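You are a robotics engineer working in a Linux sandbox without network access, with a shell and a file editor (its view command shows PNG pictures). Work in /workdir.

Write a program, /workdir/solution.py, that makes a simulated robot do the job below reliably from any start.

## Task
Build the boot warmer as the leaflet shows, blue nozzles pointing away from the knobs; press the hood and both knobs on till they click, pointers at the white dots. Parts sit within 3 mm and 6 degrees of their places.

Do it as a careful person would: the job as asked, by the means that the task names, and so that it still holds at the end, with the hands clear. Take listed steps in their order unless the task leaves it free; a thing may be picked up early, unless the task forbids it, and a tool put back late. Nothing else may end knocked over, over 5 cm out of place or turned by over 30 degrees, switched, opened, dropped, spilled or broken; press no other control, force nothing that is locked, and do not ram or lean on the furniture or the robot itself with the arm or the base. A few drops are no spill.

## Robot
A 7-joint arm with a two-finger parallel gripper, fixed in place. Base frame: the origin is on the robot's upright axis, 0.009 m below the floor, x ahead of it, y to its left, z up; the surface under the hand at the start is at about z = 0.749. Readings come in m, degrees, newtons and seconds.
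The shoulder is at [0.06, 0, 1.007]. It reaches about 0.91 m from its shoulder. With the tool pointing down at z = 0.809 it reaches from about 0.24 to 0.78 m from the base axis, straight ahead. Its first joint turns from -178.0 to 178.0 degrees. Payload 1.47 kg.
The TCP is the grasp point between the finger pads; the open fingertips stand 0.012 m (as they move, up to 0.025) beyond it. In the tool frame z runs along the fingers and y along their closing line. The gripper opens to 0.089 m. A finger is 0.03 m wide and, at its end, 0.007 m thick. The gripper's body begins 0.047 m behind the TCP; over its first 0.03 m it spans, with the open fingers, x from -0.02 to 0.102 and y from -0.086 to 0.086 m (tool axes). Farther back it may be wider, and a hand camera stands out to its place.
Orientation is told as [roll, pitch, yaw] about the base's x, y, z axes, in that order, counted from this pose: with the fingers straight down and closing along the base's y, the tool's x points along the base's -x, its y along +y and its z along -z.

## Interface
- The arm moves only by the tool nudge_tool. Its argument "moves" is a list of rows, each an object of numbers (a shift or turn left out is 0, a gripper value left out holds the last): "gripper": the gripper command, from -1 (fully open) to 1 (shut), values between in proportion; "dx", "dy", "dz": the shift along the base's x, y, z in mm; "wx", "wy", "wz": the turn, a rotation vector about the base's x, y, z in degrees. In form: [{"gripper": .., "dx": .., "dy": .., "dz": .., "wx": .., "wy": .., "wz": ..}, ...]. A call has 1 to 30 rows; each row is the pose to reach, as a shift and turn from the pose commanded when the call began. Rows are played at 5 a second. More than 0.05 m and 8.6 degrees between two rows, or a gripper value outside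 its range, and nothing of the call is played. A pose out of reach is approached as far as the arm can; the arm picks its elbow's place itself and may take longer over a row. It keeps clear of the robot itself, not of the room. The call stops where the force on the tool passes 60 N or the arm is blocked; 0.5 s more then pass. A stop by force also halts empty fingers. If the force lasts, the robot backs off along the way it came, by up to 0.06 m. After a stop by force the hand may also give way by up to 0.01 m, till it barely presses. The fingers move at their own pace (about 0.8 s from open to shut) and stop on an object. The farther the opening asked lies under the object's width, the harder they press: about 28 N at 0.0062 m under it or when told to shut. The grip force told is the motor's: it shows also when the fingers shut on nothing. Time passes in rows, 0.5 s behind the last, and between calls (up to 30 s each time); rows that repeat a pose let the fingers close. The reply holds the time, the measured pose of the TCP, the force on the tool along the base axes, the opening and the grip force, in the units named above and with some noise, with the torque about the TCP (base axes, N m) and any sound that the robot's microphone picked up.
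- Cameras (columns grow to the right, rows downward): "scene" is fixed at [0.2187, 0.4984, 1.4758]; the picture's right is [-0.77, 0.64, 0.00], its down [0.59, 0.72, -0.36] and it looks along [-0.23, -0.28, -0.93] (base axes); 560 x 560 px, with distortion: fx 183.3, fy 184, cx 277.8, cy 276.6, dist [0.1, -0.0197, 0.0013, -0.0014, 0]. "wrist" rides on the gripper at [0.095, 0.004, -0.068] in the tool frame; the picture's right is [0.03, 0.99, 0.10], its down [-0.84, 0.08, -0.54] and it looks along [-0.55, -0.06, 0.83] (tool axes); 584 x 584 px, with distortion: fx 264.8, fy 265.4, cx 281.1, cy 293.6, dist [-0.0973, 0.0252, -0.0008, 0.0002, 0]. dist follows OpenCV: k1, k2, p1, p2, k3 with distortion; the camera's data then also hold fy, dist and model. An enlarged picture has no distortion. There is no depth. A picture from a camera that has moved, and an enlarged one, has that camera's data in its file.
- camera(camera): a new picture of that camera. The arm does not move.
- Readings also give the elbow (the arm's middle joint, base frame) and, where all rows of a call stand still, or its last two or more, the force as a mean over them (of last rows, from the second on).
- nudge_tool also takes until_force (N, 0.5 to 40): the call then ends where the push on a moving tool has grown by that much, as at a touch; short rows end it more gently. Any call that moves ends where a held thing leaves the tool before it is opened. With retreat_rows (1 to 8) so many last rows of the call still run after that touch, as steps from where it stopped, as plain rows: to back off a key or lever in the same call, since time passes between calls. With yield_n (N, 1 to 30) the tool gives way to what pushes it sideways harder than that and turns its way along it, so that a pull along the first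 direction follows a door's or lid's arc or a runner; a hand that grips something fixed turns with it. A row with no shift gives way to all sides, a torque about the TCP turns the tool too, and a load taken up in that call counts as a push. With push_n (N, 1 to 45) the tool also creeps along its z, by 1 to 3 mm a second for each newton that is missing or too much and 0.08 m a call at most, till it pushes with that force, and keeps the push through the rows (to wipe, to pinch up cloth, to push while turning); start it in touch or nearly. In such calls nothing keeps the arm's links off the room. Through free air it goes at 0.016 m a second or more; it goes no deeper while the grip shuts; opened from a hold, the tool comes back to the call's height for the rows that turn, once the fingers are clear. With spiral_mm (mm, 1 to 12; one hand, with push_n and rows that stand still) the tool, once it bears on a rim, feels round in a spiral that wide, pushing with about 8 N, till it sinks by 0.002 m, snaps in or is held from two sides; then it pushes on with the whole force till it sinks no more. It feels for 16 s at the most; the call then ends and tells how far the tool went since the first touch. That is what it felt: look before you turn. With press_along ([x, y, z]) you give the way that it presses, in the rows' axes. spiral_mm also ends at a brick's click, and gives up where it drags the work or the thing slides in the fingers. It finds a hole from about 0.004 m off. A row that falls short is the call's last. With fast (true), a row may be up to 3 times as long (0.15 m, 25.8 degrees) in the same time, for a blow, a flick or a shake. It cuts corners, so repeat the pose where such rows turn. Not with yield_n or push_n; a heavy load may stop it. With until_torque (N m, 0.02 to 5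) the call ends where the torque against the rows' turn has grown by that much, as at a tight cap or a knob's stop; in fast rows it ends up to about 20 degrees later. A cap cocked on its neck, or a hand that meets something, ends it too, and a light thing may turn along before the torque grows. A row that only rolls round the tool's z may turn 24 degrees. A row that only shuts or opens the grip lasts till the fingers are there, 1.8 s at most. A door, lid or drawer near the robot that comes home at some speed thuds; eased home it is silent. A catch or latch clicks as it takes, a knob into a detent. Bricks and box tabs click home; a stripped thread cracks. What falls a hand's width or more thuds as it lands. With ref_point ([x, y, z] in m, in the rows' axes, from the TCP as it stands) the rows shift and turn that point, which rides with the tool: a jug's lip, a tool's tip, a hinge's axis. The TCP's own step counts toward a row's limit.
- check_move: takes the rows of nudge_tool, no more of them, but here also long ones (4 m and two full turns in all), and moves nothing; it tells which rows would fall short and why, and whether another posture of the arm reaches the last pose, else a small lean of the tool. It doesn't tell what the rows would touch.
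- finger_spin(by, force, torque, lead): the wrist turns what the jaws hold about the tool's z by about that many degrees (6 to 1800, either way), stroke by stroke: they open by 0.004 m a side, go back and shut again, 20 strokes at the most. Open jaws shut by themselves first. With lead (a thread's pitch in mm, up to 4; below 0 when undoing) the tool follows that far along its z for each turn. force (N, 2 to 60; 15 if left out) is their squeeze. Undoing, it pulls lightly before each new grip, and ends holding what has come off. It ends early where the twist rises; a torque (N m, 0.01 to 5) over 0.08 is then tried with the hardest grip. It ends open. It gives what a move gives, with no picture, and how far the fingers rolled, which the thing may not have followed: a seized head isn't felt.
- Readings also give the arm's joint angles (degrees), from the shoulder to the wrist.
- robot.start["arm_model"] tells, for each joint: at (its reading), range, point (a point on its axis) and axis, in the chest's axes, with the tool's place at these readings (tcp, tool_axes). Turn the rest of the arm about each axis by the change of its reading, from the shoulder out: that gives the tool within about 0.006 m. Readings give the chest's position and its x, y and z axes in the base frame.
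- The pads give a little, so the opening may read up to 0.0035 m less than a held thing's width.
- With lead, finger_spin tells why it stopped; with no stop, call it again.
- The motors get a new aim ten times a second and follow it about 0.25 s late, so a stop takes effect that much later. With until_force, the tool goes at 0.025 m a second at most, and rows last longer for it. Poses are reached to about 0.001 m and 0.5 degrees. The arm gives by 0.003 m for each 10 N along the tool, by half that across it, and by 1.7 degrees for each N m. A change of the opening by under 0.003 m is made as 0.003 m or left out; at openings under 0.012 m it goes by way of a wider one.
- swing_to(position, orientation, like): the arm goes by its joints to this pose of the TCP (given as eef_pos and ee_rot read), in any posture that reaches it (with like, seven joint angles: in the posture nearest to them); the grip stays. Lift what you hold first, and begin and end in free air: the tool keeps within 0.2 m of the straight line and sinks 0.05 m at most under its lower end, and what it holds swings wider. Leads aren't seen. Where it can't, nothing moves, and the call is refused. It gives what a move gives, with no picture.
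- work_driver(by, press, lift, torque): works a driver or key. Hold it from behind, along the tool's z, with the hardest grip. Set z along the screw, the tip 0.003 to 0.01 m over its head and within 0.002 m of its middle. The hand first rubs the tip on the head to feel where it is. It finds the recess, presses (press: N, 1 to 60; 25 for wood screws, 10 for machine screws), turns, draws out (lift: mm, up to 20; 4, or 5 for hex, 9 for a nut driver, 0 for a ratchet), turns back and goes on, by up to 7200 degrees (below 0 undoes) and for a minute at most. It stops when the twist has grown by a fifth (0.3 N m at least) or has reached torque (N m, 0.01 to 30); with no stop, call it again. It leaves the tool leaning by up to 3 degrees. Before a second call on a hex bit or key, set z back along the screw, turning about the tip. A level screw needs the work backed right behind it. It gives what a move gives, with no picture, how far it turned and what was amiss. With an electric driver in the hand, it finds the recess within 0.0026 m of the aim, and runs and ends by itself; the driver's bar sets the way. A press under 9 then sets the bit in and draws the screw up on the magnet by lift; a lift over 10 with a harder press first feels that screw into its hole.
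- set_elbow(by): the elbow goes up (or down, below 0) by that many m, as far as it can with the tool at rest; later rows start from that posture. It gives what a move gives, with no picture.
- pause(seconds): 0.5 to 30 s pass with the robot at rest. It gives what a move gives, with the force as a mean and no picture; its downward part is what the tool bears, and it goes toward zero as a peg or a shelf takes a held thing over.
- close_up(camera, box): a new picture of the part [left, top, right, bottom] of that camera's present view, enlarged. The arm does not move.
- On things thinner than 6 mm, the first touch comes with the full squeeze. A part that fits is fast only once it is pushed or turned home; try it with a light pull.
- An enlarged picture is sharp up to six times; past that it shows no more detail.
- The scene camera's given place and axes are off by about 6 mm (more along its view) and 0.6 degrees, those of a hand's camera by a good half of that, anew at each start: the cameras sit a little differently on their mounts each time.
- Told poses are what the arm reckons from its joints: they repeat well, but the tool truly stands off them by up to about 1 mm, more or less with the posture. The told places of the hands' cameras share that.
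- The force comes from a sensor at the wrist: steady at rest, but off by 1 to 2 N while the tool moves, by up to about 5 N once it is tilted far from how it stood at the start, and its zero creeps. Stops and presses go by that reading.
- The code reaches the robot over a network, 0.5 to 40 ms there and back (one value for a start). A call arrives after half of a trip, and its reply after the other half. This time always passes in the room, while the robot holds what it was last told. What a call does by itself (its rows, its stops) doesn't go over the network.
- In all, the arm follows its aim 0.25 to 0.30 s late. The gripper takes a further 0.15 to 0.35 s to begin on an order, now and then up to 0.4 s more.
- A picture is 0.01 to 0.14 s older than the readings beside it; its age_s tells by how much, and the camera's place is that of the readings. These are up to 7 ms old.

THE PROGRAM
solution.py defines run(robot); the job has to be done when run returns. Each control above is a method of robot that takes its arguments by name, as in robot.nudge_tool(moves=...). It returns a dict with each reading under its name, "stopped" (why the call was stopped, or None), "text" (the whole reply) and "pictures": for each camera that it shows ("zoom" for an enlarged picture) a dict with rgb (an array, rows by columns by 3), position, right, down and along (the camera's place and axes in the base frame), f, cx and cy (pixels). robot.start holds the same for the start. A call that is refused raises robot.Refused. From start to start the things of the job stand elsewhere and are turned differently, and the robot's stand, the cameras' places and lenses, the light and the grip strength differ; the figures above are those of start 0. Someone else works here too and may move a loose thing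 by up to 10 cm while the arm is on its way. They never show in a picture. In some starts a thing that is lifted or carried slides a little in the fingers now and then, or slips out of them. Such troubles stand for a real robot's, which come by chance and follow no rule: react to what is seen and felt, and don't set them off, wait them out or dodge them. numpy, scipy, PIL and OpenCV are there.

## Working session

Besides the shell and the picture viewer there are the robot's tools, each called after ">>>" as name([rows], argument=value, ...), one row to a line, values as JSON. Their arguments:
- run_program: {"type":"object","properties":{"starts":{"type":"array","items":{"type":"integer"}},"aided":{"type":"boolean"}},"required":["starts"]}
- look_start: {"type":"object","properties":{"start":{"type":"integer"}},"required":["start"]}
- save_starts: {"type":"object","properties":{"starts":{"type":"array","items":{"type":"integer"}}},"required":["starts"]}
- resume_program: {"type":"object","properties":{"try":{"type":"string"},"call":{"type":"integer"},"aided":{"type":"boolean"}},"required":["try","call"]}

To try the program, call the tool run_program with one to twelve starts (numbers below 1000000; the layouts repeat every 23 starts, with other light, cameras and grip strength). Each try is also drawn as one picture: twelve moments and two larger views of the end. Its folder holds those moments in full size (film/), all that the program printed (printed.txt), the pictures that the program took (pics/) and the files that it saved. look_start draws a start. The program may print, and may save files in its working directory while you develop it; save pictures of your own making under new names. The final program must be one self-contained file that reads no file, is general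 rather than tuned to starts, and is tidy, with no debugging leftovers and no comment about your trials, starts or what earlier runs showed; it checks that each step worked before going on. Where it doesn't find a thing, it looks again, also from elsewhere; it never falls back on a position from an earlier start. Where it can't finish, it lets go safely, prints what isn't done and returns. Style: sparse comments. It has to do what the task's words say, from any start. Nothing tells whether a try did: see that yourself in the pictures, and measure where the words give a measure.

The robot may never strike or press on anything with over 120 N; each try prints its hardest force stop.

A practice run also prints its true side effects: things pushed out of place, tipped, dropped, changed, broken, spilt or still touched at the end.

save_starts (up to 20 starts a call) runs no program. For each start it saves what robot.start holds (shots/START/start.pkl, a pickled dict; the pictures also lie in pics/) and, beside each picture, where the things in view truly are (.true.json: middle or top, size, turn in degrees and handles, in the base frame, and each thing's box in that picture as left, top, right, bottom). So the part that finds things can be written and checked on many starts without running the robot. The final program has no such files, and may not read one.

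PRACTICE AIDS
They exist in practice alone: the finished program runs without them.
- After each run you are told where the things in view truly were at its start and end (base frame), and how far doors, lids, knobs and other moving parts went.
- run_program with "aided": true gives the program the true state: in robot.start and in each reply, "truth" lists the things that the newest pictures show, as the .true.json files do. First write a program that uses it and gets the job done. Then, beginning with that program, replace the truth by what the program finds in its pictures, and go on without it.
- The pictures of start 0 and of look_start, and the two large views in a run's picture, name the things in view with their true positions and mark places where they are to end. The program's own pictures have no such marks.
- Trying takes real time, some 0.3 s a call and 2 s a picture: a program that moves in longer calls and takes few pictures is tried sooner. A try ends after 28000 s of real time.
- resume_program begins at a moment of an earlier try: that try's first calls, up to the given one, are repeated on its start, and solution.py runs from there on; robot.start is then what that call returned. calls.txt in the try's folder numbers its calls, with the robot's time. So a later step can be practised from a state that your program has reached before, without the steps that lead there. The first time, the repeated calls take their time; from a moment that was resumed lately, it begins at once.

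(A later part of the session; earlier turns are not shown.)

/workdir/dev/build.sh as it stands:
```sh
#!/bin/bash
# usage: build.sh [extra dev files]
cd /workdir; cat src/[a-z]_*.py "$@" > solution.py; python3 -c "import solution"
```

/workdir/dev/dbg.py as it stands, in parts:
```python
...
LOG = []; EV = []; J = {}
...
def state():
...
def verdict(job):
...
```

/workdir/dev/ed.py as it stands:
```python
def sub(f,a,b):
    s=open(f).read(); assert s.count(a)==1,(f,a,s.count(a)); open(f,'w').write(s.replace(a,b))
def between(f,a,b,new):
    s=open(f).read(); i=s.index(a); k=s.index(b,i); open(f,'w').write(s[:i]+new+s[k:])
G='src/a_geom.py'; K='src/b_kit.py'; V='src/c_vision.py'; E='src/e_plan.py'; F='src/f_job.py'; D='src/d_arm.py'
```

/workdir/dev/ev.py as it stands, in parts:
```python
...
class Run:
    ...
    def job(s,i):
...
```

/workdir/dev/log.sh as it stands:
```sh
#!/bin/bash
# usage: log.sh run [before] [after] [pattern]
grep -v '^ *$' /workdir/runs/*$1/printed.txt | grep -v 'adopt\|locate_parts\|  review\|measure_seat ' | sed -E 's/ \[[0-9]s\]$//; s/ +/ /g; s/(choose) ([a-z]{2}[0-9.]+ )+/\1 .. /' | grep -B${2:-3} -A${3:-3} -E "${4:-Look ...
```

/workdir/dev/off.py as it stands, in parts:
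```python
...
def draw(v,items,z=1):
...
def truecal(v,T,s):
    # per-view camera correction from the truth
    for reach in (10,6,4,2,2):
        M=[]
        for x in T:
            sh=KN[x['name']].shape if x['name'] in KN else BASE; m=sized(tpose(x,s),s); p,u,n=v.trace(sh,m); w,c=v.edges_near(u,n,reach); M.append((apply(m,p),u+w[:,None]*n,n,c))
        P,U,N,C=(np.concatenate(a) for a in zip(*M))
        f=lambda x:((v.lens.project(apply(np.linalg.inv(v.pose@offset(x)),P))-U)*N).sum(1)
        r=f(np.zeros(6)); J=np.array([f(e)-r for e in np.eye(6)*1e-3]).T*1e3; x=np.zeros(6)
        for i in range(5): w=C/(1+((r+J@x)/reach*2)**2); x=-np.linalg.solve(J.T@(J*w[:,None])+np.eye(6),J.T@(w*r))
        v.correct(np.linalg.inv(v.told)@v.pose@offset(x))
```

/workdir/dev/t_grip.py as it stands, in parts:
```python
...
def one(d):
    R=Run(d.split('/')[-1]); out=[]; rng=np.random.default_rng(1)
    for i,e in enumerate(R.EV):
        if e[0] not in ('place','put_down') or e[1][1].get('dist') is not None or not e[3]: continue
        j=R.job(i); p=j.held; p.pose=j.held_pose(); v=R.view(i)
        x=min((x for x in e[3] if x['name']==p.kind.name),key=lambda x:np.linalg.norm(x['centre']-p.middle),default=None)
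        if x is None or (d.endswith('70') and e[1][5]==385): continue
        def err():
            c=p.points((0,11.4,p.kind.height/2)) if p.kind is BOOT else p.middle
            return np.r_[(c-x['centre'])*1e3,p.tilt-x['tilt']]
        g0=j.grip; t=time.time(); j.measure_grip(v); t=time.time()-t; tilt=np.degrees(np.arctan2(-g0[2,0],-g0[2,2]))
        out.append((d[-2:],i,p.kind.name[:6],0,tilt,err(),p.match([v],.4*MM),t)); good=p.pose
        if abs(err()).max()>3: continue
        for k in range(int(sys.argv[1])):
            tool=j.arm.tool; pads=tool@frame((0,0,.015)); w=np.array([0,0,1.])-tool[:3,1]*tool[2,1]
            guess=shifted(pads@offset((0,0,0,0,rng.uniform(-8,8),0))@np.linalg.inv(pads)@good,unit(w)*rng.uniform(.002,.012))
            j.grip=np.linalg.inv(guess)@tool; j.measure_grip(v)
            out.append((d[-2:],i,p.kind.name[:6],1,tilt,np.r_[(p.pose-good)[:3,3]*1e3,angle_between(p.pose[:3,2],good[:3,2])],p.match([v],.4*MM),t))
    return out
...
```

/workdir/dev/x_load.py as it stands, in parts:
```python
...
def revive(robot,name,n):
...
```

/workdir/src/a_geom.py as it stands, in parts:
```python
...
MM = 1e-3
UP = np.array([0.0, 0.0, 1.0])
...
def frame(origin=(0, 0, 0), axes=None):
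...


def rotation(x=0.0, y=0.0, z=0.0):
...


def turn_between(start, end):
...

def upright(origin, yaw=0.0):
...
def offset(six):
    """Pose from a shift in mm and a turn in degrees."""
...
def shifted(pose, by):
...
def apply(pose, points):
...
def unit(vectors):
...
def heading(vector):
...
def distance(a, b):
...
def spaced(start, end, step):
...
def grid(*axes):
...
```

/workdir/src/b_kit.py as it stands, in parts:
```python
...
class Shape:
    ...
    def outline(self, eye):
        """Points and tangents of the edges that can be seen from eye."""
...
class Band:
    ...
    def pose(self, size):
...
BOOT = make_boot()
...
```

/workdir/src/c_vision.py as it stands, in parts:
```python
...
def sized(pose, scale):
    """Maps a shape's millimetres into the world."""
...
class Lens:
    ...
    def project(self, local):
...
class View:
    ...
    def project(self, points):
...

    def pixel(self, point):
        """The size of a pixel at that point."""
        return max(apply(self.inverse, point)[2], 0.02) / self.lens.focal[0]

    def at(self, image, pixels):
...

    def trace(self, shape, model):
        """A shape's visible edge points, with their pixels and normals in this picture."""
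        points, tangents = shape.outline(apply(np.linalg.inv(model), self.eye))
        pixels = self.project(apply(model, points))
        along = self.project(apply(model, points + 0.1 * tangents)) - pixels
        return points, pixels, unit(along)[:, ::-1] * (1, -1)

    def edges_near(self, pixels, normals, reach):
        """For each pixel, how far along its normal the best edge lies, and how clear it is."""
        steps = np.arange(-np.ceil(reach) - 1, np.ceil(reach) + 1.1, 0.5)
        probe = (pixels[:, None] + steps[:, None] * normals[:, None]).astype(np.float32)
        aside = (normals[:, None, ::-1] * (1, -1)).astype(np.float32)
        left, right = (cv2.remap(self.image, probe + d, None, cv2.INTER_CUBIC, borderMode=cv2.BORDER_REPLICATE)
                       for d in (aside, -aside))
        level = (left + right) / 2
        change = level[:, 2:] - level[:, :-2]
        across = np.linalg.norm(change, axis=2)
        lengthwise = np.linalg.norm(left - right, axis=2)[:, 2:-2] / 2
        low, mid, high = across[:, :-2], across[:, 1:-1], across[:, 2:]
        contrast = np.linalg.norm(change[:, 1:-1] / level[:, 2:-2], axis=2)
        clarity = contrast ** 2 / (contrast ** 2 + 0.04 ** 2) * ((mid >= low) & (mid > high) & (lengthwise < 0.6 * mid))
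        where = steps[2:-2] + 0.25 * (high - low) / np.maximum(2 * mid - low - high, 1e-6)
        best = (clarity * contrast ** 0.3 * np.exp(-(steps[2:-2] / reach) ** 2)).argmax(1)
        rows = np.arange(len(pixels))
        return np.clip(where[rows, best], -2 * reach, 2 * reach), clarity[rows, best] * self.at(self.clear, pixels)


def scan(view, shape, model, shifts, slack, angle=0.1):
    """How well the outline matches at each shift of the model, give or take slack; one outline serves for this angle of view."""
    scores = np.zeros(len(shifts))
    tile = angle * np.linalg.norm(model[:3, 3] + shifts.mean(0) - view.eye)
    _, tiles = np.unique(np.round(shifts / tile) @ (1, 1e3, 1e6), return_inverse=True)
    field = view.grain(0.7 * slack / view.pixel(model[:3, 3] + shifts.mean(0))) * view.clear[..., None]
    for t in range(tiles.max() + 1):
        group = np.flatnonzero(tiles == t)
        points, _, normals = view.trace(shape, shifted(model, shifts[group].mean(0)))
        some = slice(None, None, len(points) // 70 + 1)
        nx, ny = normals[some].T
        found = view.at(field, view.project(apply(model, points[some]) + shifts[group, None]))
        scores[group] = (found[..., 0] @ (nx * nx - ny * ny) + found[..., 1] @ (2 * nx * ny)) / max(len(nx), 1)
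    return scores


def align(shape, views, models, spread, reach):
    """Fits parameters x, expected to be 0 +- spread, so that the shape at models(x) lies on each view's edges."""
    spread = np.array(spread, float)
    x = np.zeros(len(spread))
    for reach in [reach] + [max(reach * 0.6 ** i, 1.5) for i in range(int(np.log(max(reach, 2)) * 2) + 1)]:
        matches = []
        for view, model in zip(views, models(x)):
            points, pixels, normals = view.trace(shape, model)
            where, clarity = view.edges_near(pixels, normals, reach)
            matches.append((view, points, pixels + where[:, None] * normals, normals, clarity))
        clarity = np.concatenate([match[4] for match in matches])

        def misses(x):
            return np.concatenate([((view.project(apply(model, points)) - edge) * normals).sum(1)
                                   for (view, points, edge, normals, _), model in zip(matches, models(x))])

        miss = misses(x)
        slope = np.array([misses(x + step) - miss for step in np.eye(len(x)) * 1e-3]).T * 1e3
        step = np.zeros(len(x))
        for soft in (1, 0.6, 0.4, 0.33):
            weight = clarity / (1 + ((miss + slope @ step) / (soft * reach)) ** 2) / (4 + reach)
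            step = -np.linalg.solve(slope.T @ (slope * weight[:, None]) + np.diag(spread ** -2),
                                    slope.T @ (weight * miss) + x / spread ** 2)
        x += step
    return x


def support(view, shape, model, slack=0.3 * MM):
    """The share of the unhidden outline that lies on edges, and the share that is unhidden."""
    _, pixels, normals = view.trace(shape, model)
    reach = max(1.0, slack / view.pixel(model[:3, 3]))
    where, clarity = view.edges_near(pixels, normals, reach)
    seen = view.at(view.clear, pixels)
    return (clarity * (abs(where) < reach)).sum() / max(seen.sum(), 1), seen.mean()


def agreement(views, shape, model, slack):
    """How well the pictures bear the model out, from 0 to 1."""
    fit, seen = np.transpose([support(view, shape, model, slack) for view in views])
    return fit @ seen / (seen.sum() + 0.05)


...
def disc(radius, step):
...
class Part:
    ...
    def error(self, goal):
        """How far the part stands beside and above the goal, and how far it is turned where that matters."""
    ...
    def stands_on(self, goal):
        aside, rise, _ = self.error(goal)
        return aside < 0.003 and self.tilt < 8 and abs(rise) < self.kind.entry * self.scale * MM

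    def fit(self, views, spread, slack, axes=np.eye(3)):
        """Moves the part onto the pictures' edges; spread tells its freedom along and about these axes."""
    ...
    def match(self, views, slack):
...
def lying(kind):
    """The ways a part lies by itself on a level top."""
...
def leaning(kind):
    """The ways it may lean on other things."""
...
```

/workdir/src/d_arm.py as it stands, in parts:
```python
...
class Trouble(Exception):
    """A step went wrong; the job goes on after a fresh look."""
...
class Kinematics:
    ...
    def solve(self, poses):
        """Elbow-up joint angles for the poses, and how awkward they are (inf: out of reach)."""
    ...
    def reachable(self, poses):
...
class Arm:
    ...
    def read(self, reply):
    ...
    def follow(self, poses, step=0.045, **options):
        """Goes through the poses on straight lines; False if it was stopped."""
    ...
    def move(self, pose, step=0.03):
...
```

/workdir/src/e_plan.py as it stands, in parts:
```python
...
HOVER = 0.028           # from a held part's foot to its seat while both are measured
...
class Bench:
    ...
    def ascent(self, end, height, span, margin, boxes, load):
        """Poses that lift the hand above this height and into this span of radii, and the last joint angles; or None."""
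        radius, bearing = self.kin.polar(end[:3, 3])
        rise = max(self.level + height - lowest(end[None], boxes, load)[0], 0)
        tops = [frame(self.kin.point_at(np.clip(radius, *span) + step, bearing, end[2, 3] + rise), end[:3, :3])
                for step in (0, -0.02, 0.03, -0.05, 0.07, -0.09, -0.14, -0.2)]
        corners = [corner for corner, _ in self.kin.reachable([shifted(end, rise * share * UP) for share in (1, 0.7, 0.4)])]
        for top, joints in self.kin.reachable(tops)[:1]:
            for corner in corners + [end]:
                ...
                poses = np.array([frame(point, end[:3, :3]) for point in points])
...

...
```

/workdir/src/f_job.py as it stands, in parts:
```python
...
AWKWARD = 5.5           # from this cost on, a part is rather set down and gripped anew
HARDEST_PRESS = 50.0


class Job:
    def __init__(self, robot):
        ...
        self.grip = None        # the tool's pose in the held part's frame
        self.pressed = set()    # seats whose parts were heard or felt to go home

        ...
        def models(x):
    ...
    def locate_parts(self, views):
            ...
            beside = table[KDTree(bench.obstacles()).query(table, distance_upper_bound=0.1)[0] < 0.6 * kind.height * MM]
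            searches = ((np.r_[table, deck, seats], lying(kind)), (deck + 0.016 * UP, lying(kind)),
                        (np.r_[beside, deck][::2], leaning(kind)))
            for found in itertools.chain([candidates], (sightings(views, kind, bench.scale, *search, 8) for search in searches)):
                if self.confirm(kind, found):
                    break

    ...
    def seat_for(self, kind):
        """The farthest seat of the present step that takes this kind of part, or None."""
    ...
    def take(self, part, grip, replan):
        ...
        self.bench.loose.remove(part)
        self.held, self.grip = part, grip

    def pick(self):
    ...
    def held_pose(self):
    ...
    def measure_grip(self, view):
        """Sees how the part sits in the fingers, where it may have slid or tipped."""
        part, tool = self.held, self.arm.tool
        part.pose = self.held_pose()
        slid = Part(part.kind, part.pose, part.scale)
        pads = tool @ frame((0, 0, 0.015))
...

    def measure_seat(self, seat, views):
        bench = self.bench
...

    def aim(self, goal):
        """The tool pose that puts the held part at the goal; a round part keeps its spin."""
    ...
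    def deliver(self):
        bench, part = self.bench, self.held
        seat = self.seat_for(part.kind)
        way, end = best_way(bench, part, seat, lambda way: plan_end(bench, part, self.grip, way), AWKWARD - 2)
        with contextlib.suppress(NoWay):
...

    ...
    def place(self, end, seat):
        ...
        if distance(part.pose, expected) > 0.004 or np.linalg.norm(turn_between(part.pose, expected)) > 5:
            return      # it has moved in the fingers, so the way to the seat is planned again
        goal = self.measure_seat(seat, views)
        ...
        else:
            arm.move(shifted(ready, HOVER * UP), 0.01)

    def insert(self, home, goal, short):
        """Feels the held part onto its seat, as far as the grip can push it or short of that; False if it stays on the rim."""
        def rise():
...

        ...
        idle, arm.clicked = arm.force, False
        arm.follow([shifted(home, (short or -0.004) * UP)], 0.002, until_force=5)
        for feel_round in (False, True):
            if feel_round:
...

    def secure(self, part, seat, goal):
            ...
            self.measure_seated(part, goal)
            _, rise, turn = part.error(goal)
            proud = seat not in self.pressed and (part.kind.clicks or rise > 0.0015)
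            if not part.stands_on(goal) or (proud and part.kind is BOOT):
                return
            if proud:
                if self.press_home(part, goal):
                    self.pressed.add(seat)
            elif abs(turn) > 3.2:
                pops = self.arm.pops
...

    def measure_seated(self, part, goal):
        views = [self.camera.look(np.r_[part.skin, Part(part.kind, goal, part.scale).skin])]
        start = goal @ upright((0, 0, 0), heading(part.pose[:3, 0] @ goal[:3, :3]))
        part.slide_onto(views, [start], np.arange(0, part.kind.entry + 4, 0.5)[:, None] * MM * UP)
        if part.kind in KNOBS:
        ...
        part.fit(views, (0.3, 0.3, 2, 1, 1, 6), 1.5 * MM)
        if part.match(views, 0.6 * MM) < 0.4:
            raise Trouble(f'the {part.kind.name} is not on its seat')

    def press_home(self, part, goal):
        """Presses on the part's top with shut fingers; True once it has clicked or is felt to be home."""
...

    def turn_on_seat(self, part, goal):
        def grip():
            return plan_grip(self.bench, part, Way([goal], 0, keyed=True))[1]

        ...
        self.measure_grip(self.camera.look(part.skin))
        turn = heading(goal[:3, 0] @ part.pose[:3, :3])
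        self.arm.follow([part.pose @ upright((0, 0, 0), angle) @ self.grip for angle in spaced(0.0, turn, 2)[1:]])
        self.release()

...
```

```bash
cd /workdir && cp -r src /tmp/src_bak1 && python3 - <<'EOF'
exec(open('dev/ed.py').read())
between(V,'    def trace(','    def edges_near','''    def trace(self, shape, model):
        """A shape's visible edge points, with their pixels, their normals and the length of edge that each stands for."""
        points, tangents = shape.outline(apply(np.linalg.inv(model), self.eye))
        pixels = self.project(apply(model, points))
        along = self.project(apply(model, points + 0.1 * tangents)) - pixels
        return points, pixels, unit(along)[:, ::-1] * (1, -1), np.linalg.norm(along, axis=1)

''')
sub(V,'''    def pixel(self, point):
        """The size of a pixel at that point."""
        return max(apply(self.inverse, point)[2], 0.02) / self.lens.focal[0]''','''    def pixel(self, points):
        """The size of a pixel at these points."""
        return np.maximum(apply(self.inverse, points)[..., 2], 0.02) / self.lens.focal[0]''')
sub(V,"        steps = np.arange(-np.ceil(reach) - 1, np.ceil(reach) + 1.1, 0.5)\n","        steps = np.arange(-np.ceil(reach.max()) - 1, np.ceil(reach.max()) + 1.1, 0.5)\n")
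sub(V,'''        best = (clarity * contrast ** 0.3 * np.exp(-(steps[2:-2] / reach) ** 2)).argmax(1)
        rows = np.arange(len(pixels))
        return np.clip(where[rows, best], -2 * reach, 2 * reach), clarity''','''        clarity *= abs(steps[2:-2]) <= np.ceil(reach[:, None])
        best = (clarity * contrast ** 0.3 * np.exp(-(steps[2:-2] / reach[:, None]) ** 2)).argmax(1)
        rows = np.arange(len(pixels))
        return np.clip(where[rows, best], -2 * reach, 2 * reach), clarity''')
sub(V,"        points, _, normals = view.trace(shape, shifted","        points, _, normals, _ = view.trace(shape, shifted")
between(V,'        matches = []\n','        miss = misses(x)','''        matches = []
        for view, model in zip(views, models(x)):
            points, pixels, normals, lengths = view.trace(shape, model)
            depth = view.pixel(apply(model, points))
            depth /= depth.mean()
            where, clarity = view.edges_near(pixels, normals, reach / depth)
            share = np.minimum(lengths * depth / np.percentile(lengths * depth, 70), 1)
            matches.append((view, points, pixels + where[:, None] * normals, normals * depth[:, None], clarity * share))
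        clarity = np.concatenate([match[4] for match in matches])

        def misses(x):
            return np.concatenate([((view.project(apply(model, points)) - edge) * normals).sum(1)
                                   for (view, points, edge, normals, _), model in zip(matches, models(x))])

''')
between(V,'    _, pixels, normals = view.trace(shape, model)\n    reach = max(1.0','def agreement','''    points, pixels, normals, lengths = view.trace(shape, model)
    reach = np.maximum(1.0, slack / view.pixel(apply(model, points)))
    where, clarity = view.edges_near(pixels, normals, reach)
    seen = view.at(view.clear, pixels)
    return (clarity * (abs(where) < reach)) @ lengths / (seen @ lengths + 1e-9), seen.mean()


''')
between(F,'        part, tool = self.held, self.arm.tool\n        part.pose = self.held_pose()\n        slid','    def measure_seat(','''        def fitted(x, z, tip):
            guess = Part(part.kind, pads @ offset((x, 0, z, 0, tip, 0)) @ in_pads, part.scale)
            guess.fit([view], (1.5, 0.7, 2, 0.5, 2.5, 3), 2 * MM, tool[:3, :3])
            change = np.linalg.inv(pads) @ guess.pose @ np.linalg.inv(in_pads)
            doubt = np.linalg.norm(np.r_[change[:3, 3] * (12, 0, 6), turn_between(np.eye(4), change)[1] / 150])
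            return guess.match([view], 0.4 * MM) - doubt, guess.pose

        part, tool = self.held, self.arm.tool
        pads = tool @ frame((0, 0, 0.012))
        in_pads = np.linalg.inv(pads) @ self.held_pose()
        options = [fitted(0, z, 0) for z in (0, 4, 8, 12)]
        if max(merit for merit, _ in options) < 0.72:
            options += [fitted(*start) for start in grid((-6, 0, 6), (1, 7), (-20, -11, -4, 4, 11, 20))]
        part.pose = max(options, key=lambda option: option[0])[1]
        self.grip = np.linalg.inv(part.pose) @ tool

''')
sub('dev/t_grip.py',"unit(w)*rng.uniform(.002,.012))","(unit(w) if rng.random()<.5 else -tool[:3,2])*rng.uniform(.001,.010))")
sub('dev/t_grip.py',"rng.uniform(-8,8)","rng.normal()*4")
EOF
sed -i 's/p,u,n=v.trace/p,u,n,_=v.trace/' dev/off.py
export OMP_NUM_THREADS=1 OPENBLAS_NUM_THREADS=1; time python3 dev/t_grip.py 1 015 016 017
```

```text
real 223 bad 12 rms [0.55 0.57 0.81 0.45] match [0.57 0.68 0.86] t 0.12
46/65 glove  t-0 [ 1 -4 -3  2] m0.67 | 62/24 filter t120 [ 1  0 -2  3] m0.70 | 65/33 scent  t-105 [ 1  0 -2 -7] m0.69 | 65/86 air pi t36 [ 4 -2 -2 -5] m0.60 | 65/127 glove  t52 [ 2 -5  1 -6] m0.62 | 65/129 glove  t52 [ 3 -5  0 -3] m0.58 | 65/131 glove  t52 [ 2 -4 -1 -1] m0.57 | 65/133 glove  t53 [ 3 -7  0  0] m0.60 | 65/199 boot n t-60 [ 2  0 -1 -3] m0.68 | 65/203 boot n t-10 [ 2  0  5 -2] m0.52 | 65/205 boot n t3 [  7   2   2 -11] m0.45 | 68/74 boot n t3 [-3 -5 -4 -3] m0.71
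synth 211 bad 23 rms [0.13 0.19 0.3  0.26] match [0.64 0.69 0.86] t 0.09
46/21 air fi t-0 [1 0 0 3] m0.86 | 46/25 filter t-0 [0 1 0 4] m0.74 | 58/74 boot n t20 [ 3  0 -1  3] m0.83 | 58/102 boot n t40 [ 1 -4 -1  5] m0.78 | 59/73 boot n t-0 [1 0 1 2] m0.79 | 60/77 boot n t-0 [-2  2  6  6] m0.74 | 61/31 filter t-0 [ 1  0 -1  4] m0.64 | 63/25 filter t-10 [0 0 0 4] m0.74 | 63/90 glove  t-30 [0 0 3 2] m0.64 | 64/16 filter t-0 [ 0 -1  0  4] m0.72 | 64/66 air pi t-60 [-4  0  1  3] m0.74 | 65/17 filter t-0 [-1  0  0  4] m0.68 | 65/212 boot n t-0 [-1 -1 -3  2] m0.73 | 66/27 filter t-0 [0 0 0 4] m0.71 | 67/17 filter t-0 [-1  0  0  4] m0.68 | 67/61 glove  t-30 [-2  1  1  1] m0.66 | 67/65 glove  t30 [0 0 0 3] m0.64 | 67/81 boot n t-0 [-2 -4  5  6] m0.56 | 68/68 air pi t-0 [-1  0  0  1] m0.83 | 70/17 filter t-0 [ 0  1 -1  4] m0.64 | 73/18 filter t-0 [0 1 0 4] m0.71 | 73/38 air pi t-40 [ 0 -1  1  1] m0.82 | 73/72 boot n t-10 [-1 -1  3  3] m0.82
real	0m40.644s
user	1m17.467s
sys	0m0.577s
```

```bash
cd /workdir && cat > dev/v_grip.py <<'EOF'
exec(open('/workdir/dev/ev.py').read())
ims=[]
for a in sys.argv[1:]:
    n,i=a.split('/'); i=int(i); R=Run('_start'+n); j=R.job(i); v=R.view(i); p=j.held; j.measure_grip(v)
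    im=draw(v,[(p.kind.shape,sized(p.pose,p.scale))],.72); ims.append(im)
h=(len(ims)+1)//2 if len(ims)>4 else len(ims)
cv2.imwrite('/workdir/v/a.png',np.vstack([np.hstack(ims[k:k+h]) for k in range(0,len(ims),h)]))
EOF
python3 dev/v_grip.py 46/65 65/127 65/203 68/74 65/86 46/25 67/81 67/65
```

```text
(no output)
```

View /workdir/v/a.png

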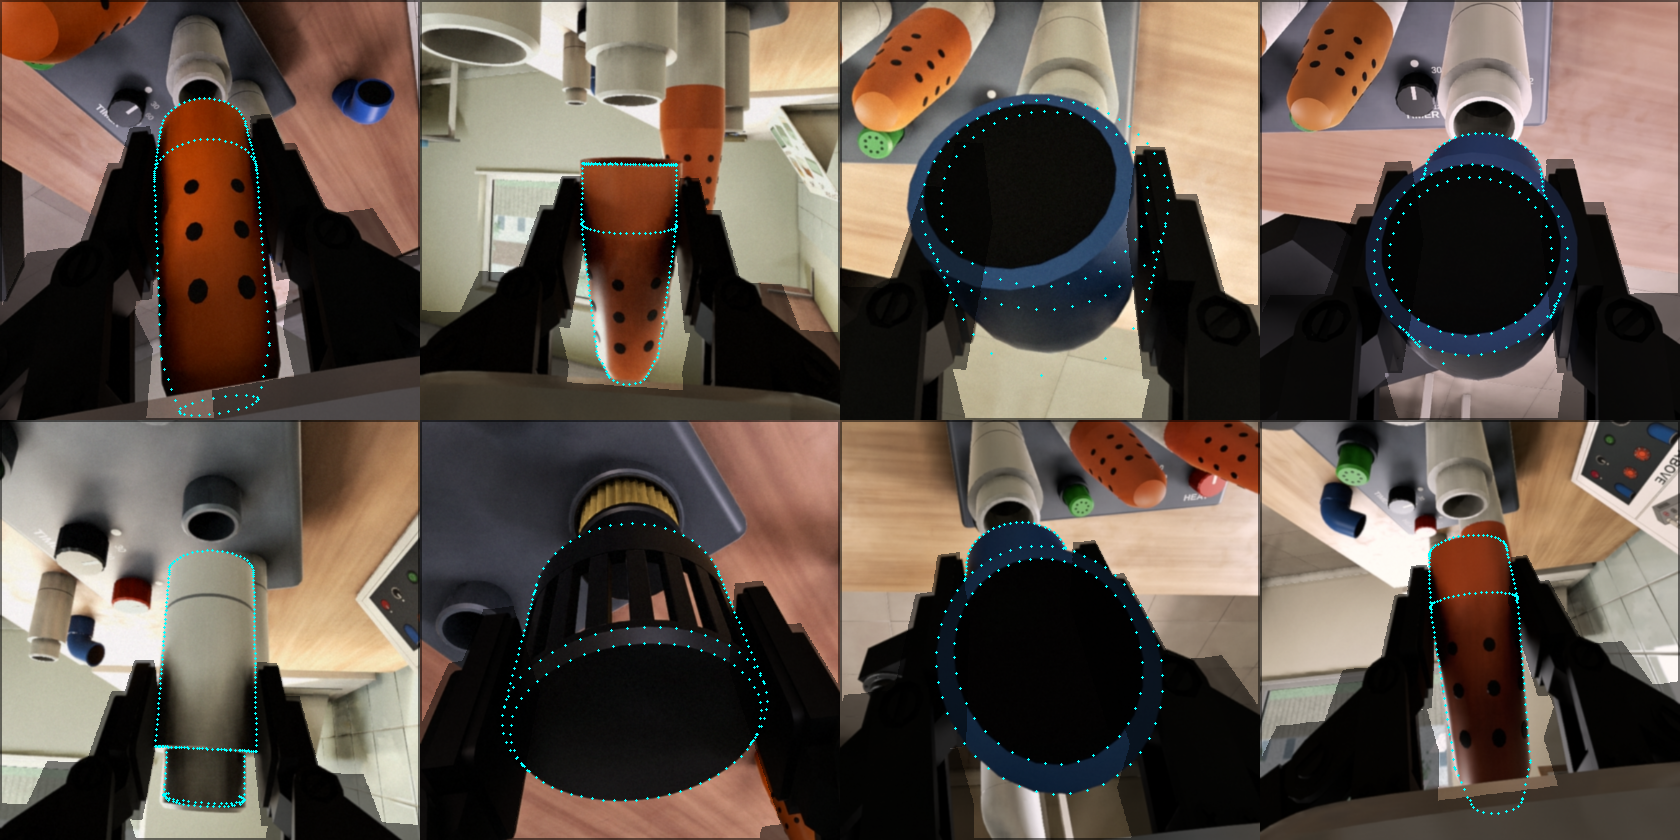

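```bash
cd /workdir && grep -h "  insert" runs/01[5-7]*/printed.txt | python3 -c "
import sys,re,numpy as np
L=[l for l in sys.stdin]; np.set_printoptions(suppress=True,linewidth=150)
z=np.array([[float(x) for x in re.findall(r'-?\d+\.\d*',l)[:3]] for l in L]); print(len(z),sum('False foot' in l for l in L),np.sort(z[:,2])[:12],np.sort(z[:,2])[-40:].round(1),np.sort(np.hypot(*z[:,:2].T))[-10:].round(1))"
python3 - <<'EOF'
exec(open('dev/ed.py').read())
sub(F,'''        def fitted(x, z, tip):
            guess = Part(part.kind, pads @ offset((x, 0, z, 0, tip, 0)) @ in_pads, part.scale)
            guess.fit([view], (1.5, 0.7, 2, 0.5, 2.5, 3), 2 * MM, tool[:3, :3])''','''        def fitted(x, z, tip, spin):
            guess = Part(part.kind, pads @ offset((x, 0, z, 0, tip, 0)) @ in_pads @ upright((0, 0, 0), spin), part.scale)
            guess.fit([view], (1.5, 0.7, 2, 1.5, 3, 3), 2 * MM, tool[:3, :3])''')
sub(F,'''        options = [fitted(0, z, 0) for z in (0, 4, 8, 12)]
        if max(merit for merit, _ in options) < 0.72:
            options += [fitted(*start) for start in grid((-6, 0, 6), (1, 7), (-20, -11, -4, 4, 11, 20))]
''','''        spins = (0, -9, 9) if part.kind is BOOT else [0]
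        options = [fitted(*start) for start in grid([0], (0, 4, 8, 12), [0], spins)]
        if max(merit for merit, _ in options) < 0.8:
            options += [fitted(*start) for start in grid((-5, 0, 5), (0, 6), (-18, -9, -4, 4, 9, 18), [0])]
''')
sub(E,'''        for top, joints in self.kin.reachable(tops)[:1]:''','''        if distance(tops[0], end) < MM:
            return [end], self.kin.solve(end)[0][0]
        for top, joints in self.kin.reachable(tops)[:1]:''')
s=open(E).read()
a="        corners = [corner for corner, _ in self.kin.reachable([shifted(end, rise * share * UP) for share in (1, 0.7, 0.4)])]\n"
s=s.replace(a,''); s=s.replace("        for top, joints in self.kin.reachable(tops)[:1]:",a+"        for top, joints in self.kin.reachable(tops)[:1]:"); open(E,'w').write(s)
EOF
export OMP_NUM_THREADS=1 OPENBLAS_NUM_THREADS=1; time python3 dev/t_grip.py 1 015 016 017; cat dev/x_load.py
```

```text
197 3 [-4.05 -3.37 -2.28 -1.51 -1.24 -1.01 -0.9  -0.73 -0.69 -0.64 -0.6  -0.54] [ 1.7  1.8  2.   2.   2.   2.   2.   2.   2.1  2.1  2.1  2.1  2.4  2.4  2.4  2.4  2.4  2.4  2.4  2.5  2.6  2.6  2.6  2.6  2.7  2.7  2.8  2.9  7.
  9.   9.1  9.2  9.5 10.5 11.9 12.2 12.5 18.4 19.6 20.6] [1.  1.  1.  1.1 1.1 1.3 1.6 1.9 2.6 5. ]
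real 223 bad 9 rms [0.56 0.58 0.81 0.47] match [0.6  0.7  0.87] t 0.17
58/102 boot n t40 [ 1 -2  0  3] m0.78 | 65/33 scent  t-105 [ 1  0 -2 -7] m0.69 | 65/127 glove  t52 [ 2 -5  1 -6] m0.62 | 65/129 glove  t52 [ 3 -5  0 -3] m0.58 | 65/131 glove  t52 [ 2 -3 -1 -1] m0.60 | 65/133 glove  t53 [ 3 -7  0  0] m0.61 | 65/205 boot n t3 [  7   2   3 -11] m0.48 | 68/74 boot n t3 [-3 -5 -4 -3] m0.69 | 70/13 air fi t10 [0 1 2 4] m0.80
synth 216 bad 14 rms [0.12 0.17 0.31 0.26] match [0.67 0.71 0.86] t 0.16
46/81 boot n t-0 [ 0 -1  7  5] m0.68 | 58/74 boot n t20 [ 3  0 -1  3] m0.83 | 58/102 boot n t40 [ 0 -1  0  1] m0.85 | 60/41 air pi t-30 [ 0 -1  0  1] m0.74 | 62/24 filter t120 [2 0 0 5] m0.78 | 64/66 air pi t-60 [4 1 1 3] m0.71 | 65/36 scent  t30 [0 1 0 0] m0.79 | 65/86 air pi t36 [ 2 -2  1  2] m0.68 | 65/131 glove  t52 [-1  2  0  0] m0.66 | 65/199 boot n t-60 [-3  0 -1  6] m0.67 | 65/212 boot n t-0 [1 2 5 3] m0.72 | 67/13 air fi t-0 [-1 -2  0  2] m0.78 | 67/81 boot n t-0 [-3 -7  9 11] m0.60 | 73/72 boot n t-10 [-1 -1  3  3] m0.83
KN={k.name:k for k,_ in SEATS}
def unpack(o):
    if isinstance(o,tuple) and o and isinstance(o[0],str):
        if o[0]=='PART': return Part(KN[o[1]],o[2],o[3])
        if o[0]=='KIND': return KN[o[1]]
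    if isinstance(o,(list,tuple)): return type(o)(unpack(x) for x in o)
    return o
def revive(robot,name,n):
    st,E,_,_=pickle.load(open(f'/workdir/runs/{name}/ev.pkl','rb')); e=[e for e in E if e[1][5]>=n][0]
    J['tap']=tap=Tap(robot); tap.start=dict(robot.pause(seconds=.5),arm_model=st['arm_model'],pictures=robot.camera(camera='wrist')['pictures']); J['job']=j=Job(tap); b=j.bench
    b.base,b.scale,b.level,b.leaflet,b.loose,b.filled,b.footings=unpack(e[2])[:7]; j.camera.error=e[1][2]; j.camera.warmth=e[1][4]; j.calibrated=True
    return j
real	1m1.686s
user	1m58.663s
sys	0m0.453s
```

```bash
cd /workdir && python3 - <<'EOF'
exec(open('dev/ed.py').read())
sub(F,"grid((-5, 0, 5), (0, 6), (-18, -9, -4, 4, 9, 18), [0])]","grid((-4, 0, 4), (-1, 2, 6, 10), (-16, -8, -3, 3, 8, 16), [0])]")
sub(F,'''        arm.follow([shifted(home, (short or -0.004) * UP)], 0.002, until_force=5)
''','''        if arm.follow([shifted(home, (short or -0.009) * UP)], 0.002, until_force=5) and not short:
            return False
''')
sub(F,"False if it stays on the rim.","False if it misses.")
sub(F,'''        else:
            arm.move(shifted(ready, HOVER * UP), 0.01)
''','''        else:
            self.misses += 1
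            arm.move(shifted(ready, HOVER * UP), 0.01)
''')
sub(F,'''            return      # it has moved in the fingers''','''            self.misses += 0.5
            return      # it has moved in the fingers''')
sub(F,'''        seat = self.seat_for(part.kind)
        way, end''','''        seat = self.seat_for(part.kind) if self.misses < 2 else None
        way, end''')
sub(F,"        self.held, self.grip = part, grip\n","        self.held, self.grip, self.misses = part, grip, 0\n")
sub(F,"        self.pressed = set() ","        self.misses = 0         # vain approaches to the seat with this grip\n        self.pressed = set() ")
# cocked parts
sub(V,"return aside < 0.003 and self.tilt < 8 and abs(rise)","return aside < 0.006 and self.tilt < 25 and abs(rise)")
sub(F,'''            if not part.stands_on(goal) or (proud and part.kind is BOOT):
                return
            if proud:
                if self.press_home(part, goal):
                    self.pressed.add(seat)
''','''            if not part.stands_on(goal):
                return
            if part.tilt > ASKEW:
                self.turn_on_seat(part, goal)
            elif proud and part.kind is BOOT:
                return
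            elif proud:
                if self.press_home(part, goal):
                    self.pressed.add(seat)
''')
sub(F,"HARDEST_PRESS = 50.0\n","HARDEST_PRESS = 50.0\nASKEW = 4.5             # from this tilt on, a part counts as jammed on its seat\n")
sub(F,'''        start = goal @ upright((0, 0, 0), heading(part.pose[:3, 0] @ goal[:3, :3]))
''','''        askew = Part(part.kind, part.pose, part.scale)
        askew.fit(views, (1, 1, 2, 4, 4, 6), 1.5 * MM)
        start = goal @ upright((0, 0, 0), heading(part.pose[:3, 0] @ goal[:3, :3]))
''')
sub(F,'''        if part.match(views, 0.6 * MM) < 0.4:
            raise Trouble(f'the {part.kind.name} is not on its seat')''','''        if askew.match(views, 0.6 * MM) > part.match(views, 0.6 * MM) + 0.15:
            part.pose = askew.pose
        if part.match(views, 0.6 * MM) < 0.4:
            raise Trouble(f'the {part.kind.name} is not on its seat')''')
sub(F,'''        turn = heading(goal[:3, 0] @ part.pose[:3, :3])
        self.arm.follow([part.pose @ upright((0, 0, 0), angle) @ self.grip for angle in spaced(0.0, turn, 2)[1:]])
''','''        _, rise, turn = part.error(goal)
        end = shifted(goal, rise * UP) if part.tilt > ASKEW else part.pose @ upright((0, 0, 0), -turn)
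        self.arm.follow([self.aim(end @ upright((0, 0, 0), angle)) for angle in spaced(turn, 0.0, 2)], 0.001)
''')
sub(F,'''    def turn_on_seat(self, part, goal):
''','''    def turn_on_seat(self, part, goal):
        """Grips a part on its seat, rights it and turns it the right way."""
''')
sub(F,'''            searches = ((np.r_[table, deck, seats], lying(kind)), (deck + 0.016 * UP, lying(kind)),
                        (np.r_[beside, deck][::2], leaning(kind)))''','''            searches = ((np.r_[table, deck, seats], lying(kind)),
                        (np.vstack(seats[:, None] + disc(0.018, 0.003)), [rotation(y=tip) for tip in (7, 14, 22)]),
                        (deck + 0.016 * UP, lying(kind)),
                        (np.r_[beside, deck][::2], leaning(kind)))''')
EOF
cat > dev/x_resume.py <<'EOF'


_run = run
def run(robot):
    name, n = open('/workdir/dev/resume.txt').read().split()
    j = revive(robot, name, int(n)); t = time.process_time(); tap = J['tap']
    for f in (j.build, j.withdraw):
        try: f()
        except Exception: traceback.print_exc(file=sys.stdout)
    pickle.dump(({k: v for k, v in tap.start.items() if k != 'pictures'}, EV, LOG, state()), open('ev.pkl', 'wb'))
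    print(' ' * 2500 + '\nEND filled %d calls %d t %.0f cpu %.0f | %s | %s' % (len(j.bench.filled), tap.n, tap.t, time.process_time() - t, verdict(j), '; '.join(J['tr'])[:300]))
EOF
echo "017_start70 395" > dev/resume.txt; dev/build.sh dev/dbg.py dev/x_load.py dev/x_resume.py
export OMP_NUM_THREADS=1 OPENBLAS_NUM_THREADS=1; python3 dev/t_find.py 017_start70:0,1 016_start65:0,4,5,7 016_start66:0
```

```text
017_start70 0 n 12 missing 0 false [] 21s
017_start70 1 n 7 missing 0 false [] glove: glove: glove: 0.86+ 7s
016_start65 0 n 12 missing 0 false [] 19s
016_start65 4 n 7 missing 0 false [] glove: glove: 0.46+ 6s
016_start65 5 n 7 missing 0 false [] glove: glove: 0.63+ 6s
016_start65 7 n 7 missing 0 false [] boot : boot : 0.66+ 4s
016_start66 0 n 10 missing 0 false [] 15s
```

>>> resume_program(try="017_start70", call=395, aided=true)

```text
start 70: the program ran to its end; ended at 865 s after 237 calls; force stops 0; side effects: none; picture: runs/018_start70/film.png
truly, at the start (base frame, m): blower base middle [0.469, 0.354, 0.781], turned -60.0 degrees; air pipe middle [0.291, 0.306, 0.791], turned 123.0 degrees; air pipe middle [0.426, 0.616, 0.791], turned 128.0 degrees; air pipe middle [0.807, 0.072, 0.791], turned -166.0 degrees; air pipe middle [0.583, 0.021, 0.791], turned -137.0 degrees; air pipe middle [0.269, 0.489, 0.791], turned -114.0 degrees; air pipe middle [0.669, 0.144, 0.791], turned 89.0 degrees; glove nozzle middle [0.686, 0.034, 0.784], turned 61.0 degrees; boot nozzle middle [0.269, 0.599, 0.78], turned 79.0 degrees; glove nozzle middle [0.245, 0.387, 0.784], turned 36.0 degrees; boot nozzle middle [0.782, 0.0, 0.78], turned 138.0 degrees; air filter middle [0.348, 0.124, 0.76], turned -162.0 degrees; scent cartridge middle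 [0.144, 0.408, 0.761], turned -7.0 degrees; filter hood middle [0.316, 0.239, 0.763], turned -67.0 degrees; timer knob middle [0.599, 0.155, 0.75], turned 104.0 degrees; heat knob middle [0.505, -0.074, 0.75], turned -158.0 degrees
truly, at the end (base frame, m): blower base middle [0.469, 0.354, 0.781], turned -60.0 degrees; air pipe middle [0.564, 0.28, 0.931], turned 78.0 degrees; air pipe middle [0.489, 0.41, 0.851], turned -127.0 degrees; air pipe middle [0.451, 0.475, 0.851], turned -78.0 degrees; air pipe middle [0.451, 0.475, 0.931], turned -47.0 degrees; air pipe middle [0.564, 0.28, 0.851], turned -68.0 degrees; air pipe middle [0.526, 0.345, 0.851], turned 134.0 degrees; glove nozzle middle [0.489, 0.41, 0.925], turned -104.0 degrees; boot nozzle middle [0.461, 0.481, 1.001], turned -60.0 degrees; glove nozzle middle [0.526, 0.345, 0.925], turned -168.0 degrees; boot nozzle middle [0.575, 0.286, 1.001], turned -59.0 degrees; air filter middle [0.373, 0.429, 0.82], turned 93.0 degrees; scent cartridge middle [0.415, 0.358, 0.822], turned -66.0 degrees; filter hood middle [0.373, 0.429, 0.824], turned -82.0 degrees; timer knob middle [0.456, 0.287, 0.812], turned -60.0 degrees; heat knob middle [0.491, 0.227, 0.812], turned -60.0 degrees
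                                                                                                                                                                                                                                                                                                                                                                                                                                                                                                                                                                                                                                                                                                                                                                                                                                                                                                                                                                                                                                                                                                                                                                                                                                                                                                                                                                                                                                                                                                                                                                                                                                                                                                                                                                                                                                                                                                                                                                                                                                                                                                                                                                                                                                                                                                                                                                                                                                                                                                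                                 
END filled 15 calls 235 t 865 cpu 48 | worst [1.49 0.89 1.  ]  |
```

```bash
cd /workdir && dev/log.sh 018_start70 7 2 turn_on_seat | head -20; sed -i "s/' ' \* 2500 + '\\\\nEND/'\\\\n' * 2500 + 'END/" dev/dbg.py dev/x_resume.py; grep -c "2500 + 'END" dev/dbg.py dev/x_resume.py; dev/build.sh dev/dbg.py
```

```text
 choose miss ['glove nozzle', 'glove nozzle'] next glove 0.39
 confirm #35 glove nozzle False False
 choose .. miss ['glove nozzle'] next 
 confirm #50 glove nozzle True at [532.05 335.26 932.44] tilt 16 m0.87
 measure_seated #66 glove nozzle [ 0.59 10.41 -0. ] tilt 15.7 m0.85
 inspect #71 [ 1.04 0.39 -0.38 -0. -0.02 0.03] m0.83
 measure_grip #75 [ 0.09 0.21 0.77 0.18 -0.01 -0.42] m0.60
 turn_on_seat #78 None
 measure_seated #79 glove nozzle [ 0.71 -0.05 -0. ] tilt 0.2 m0.85
 next_part #79 == air pipe r0.52 b2 tilt -0 t635
dev/dbg.py:1
dev/x_resume.py:1
```

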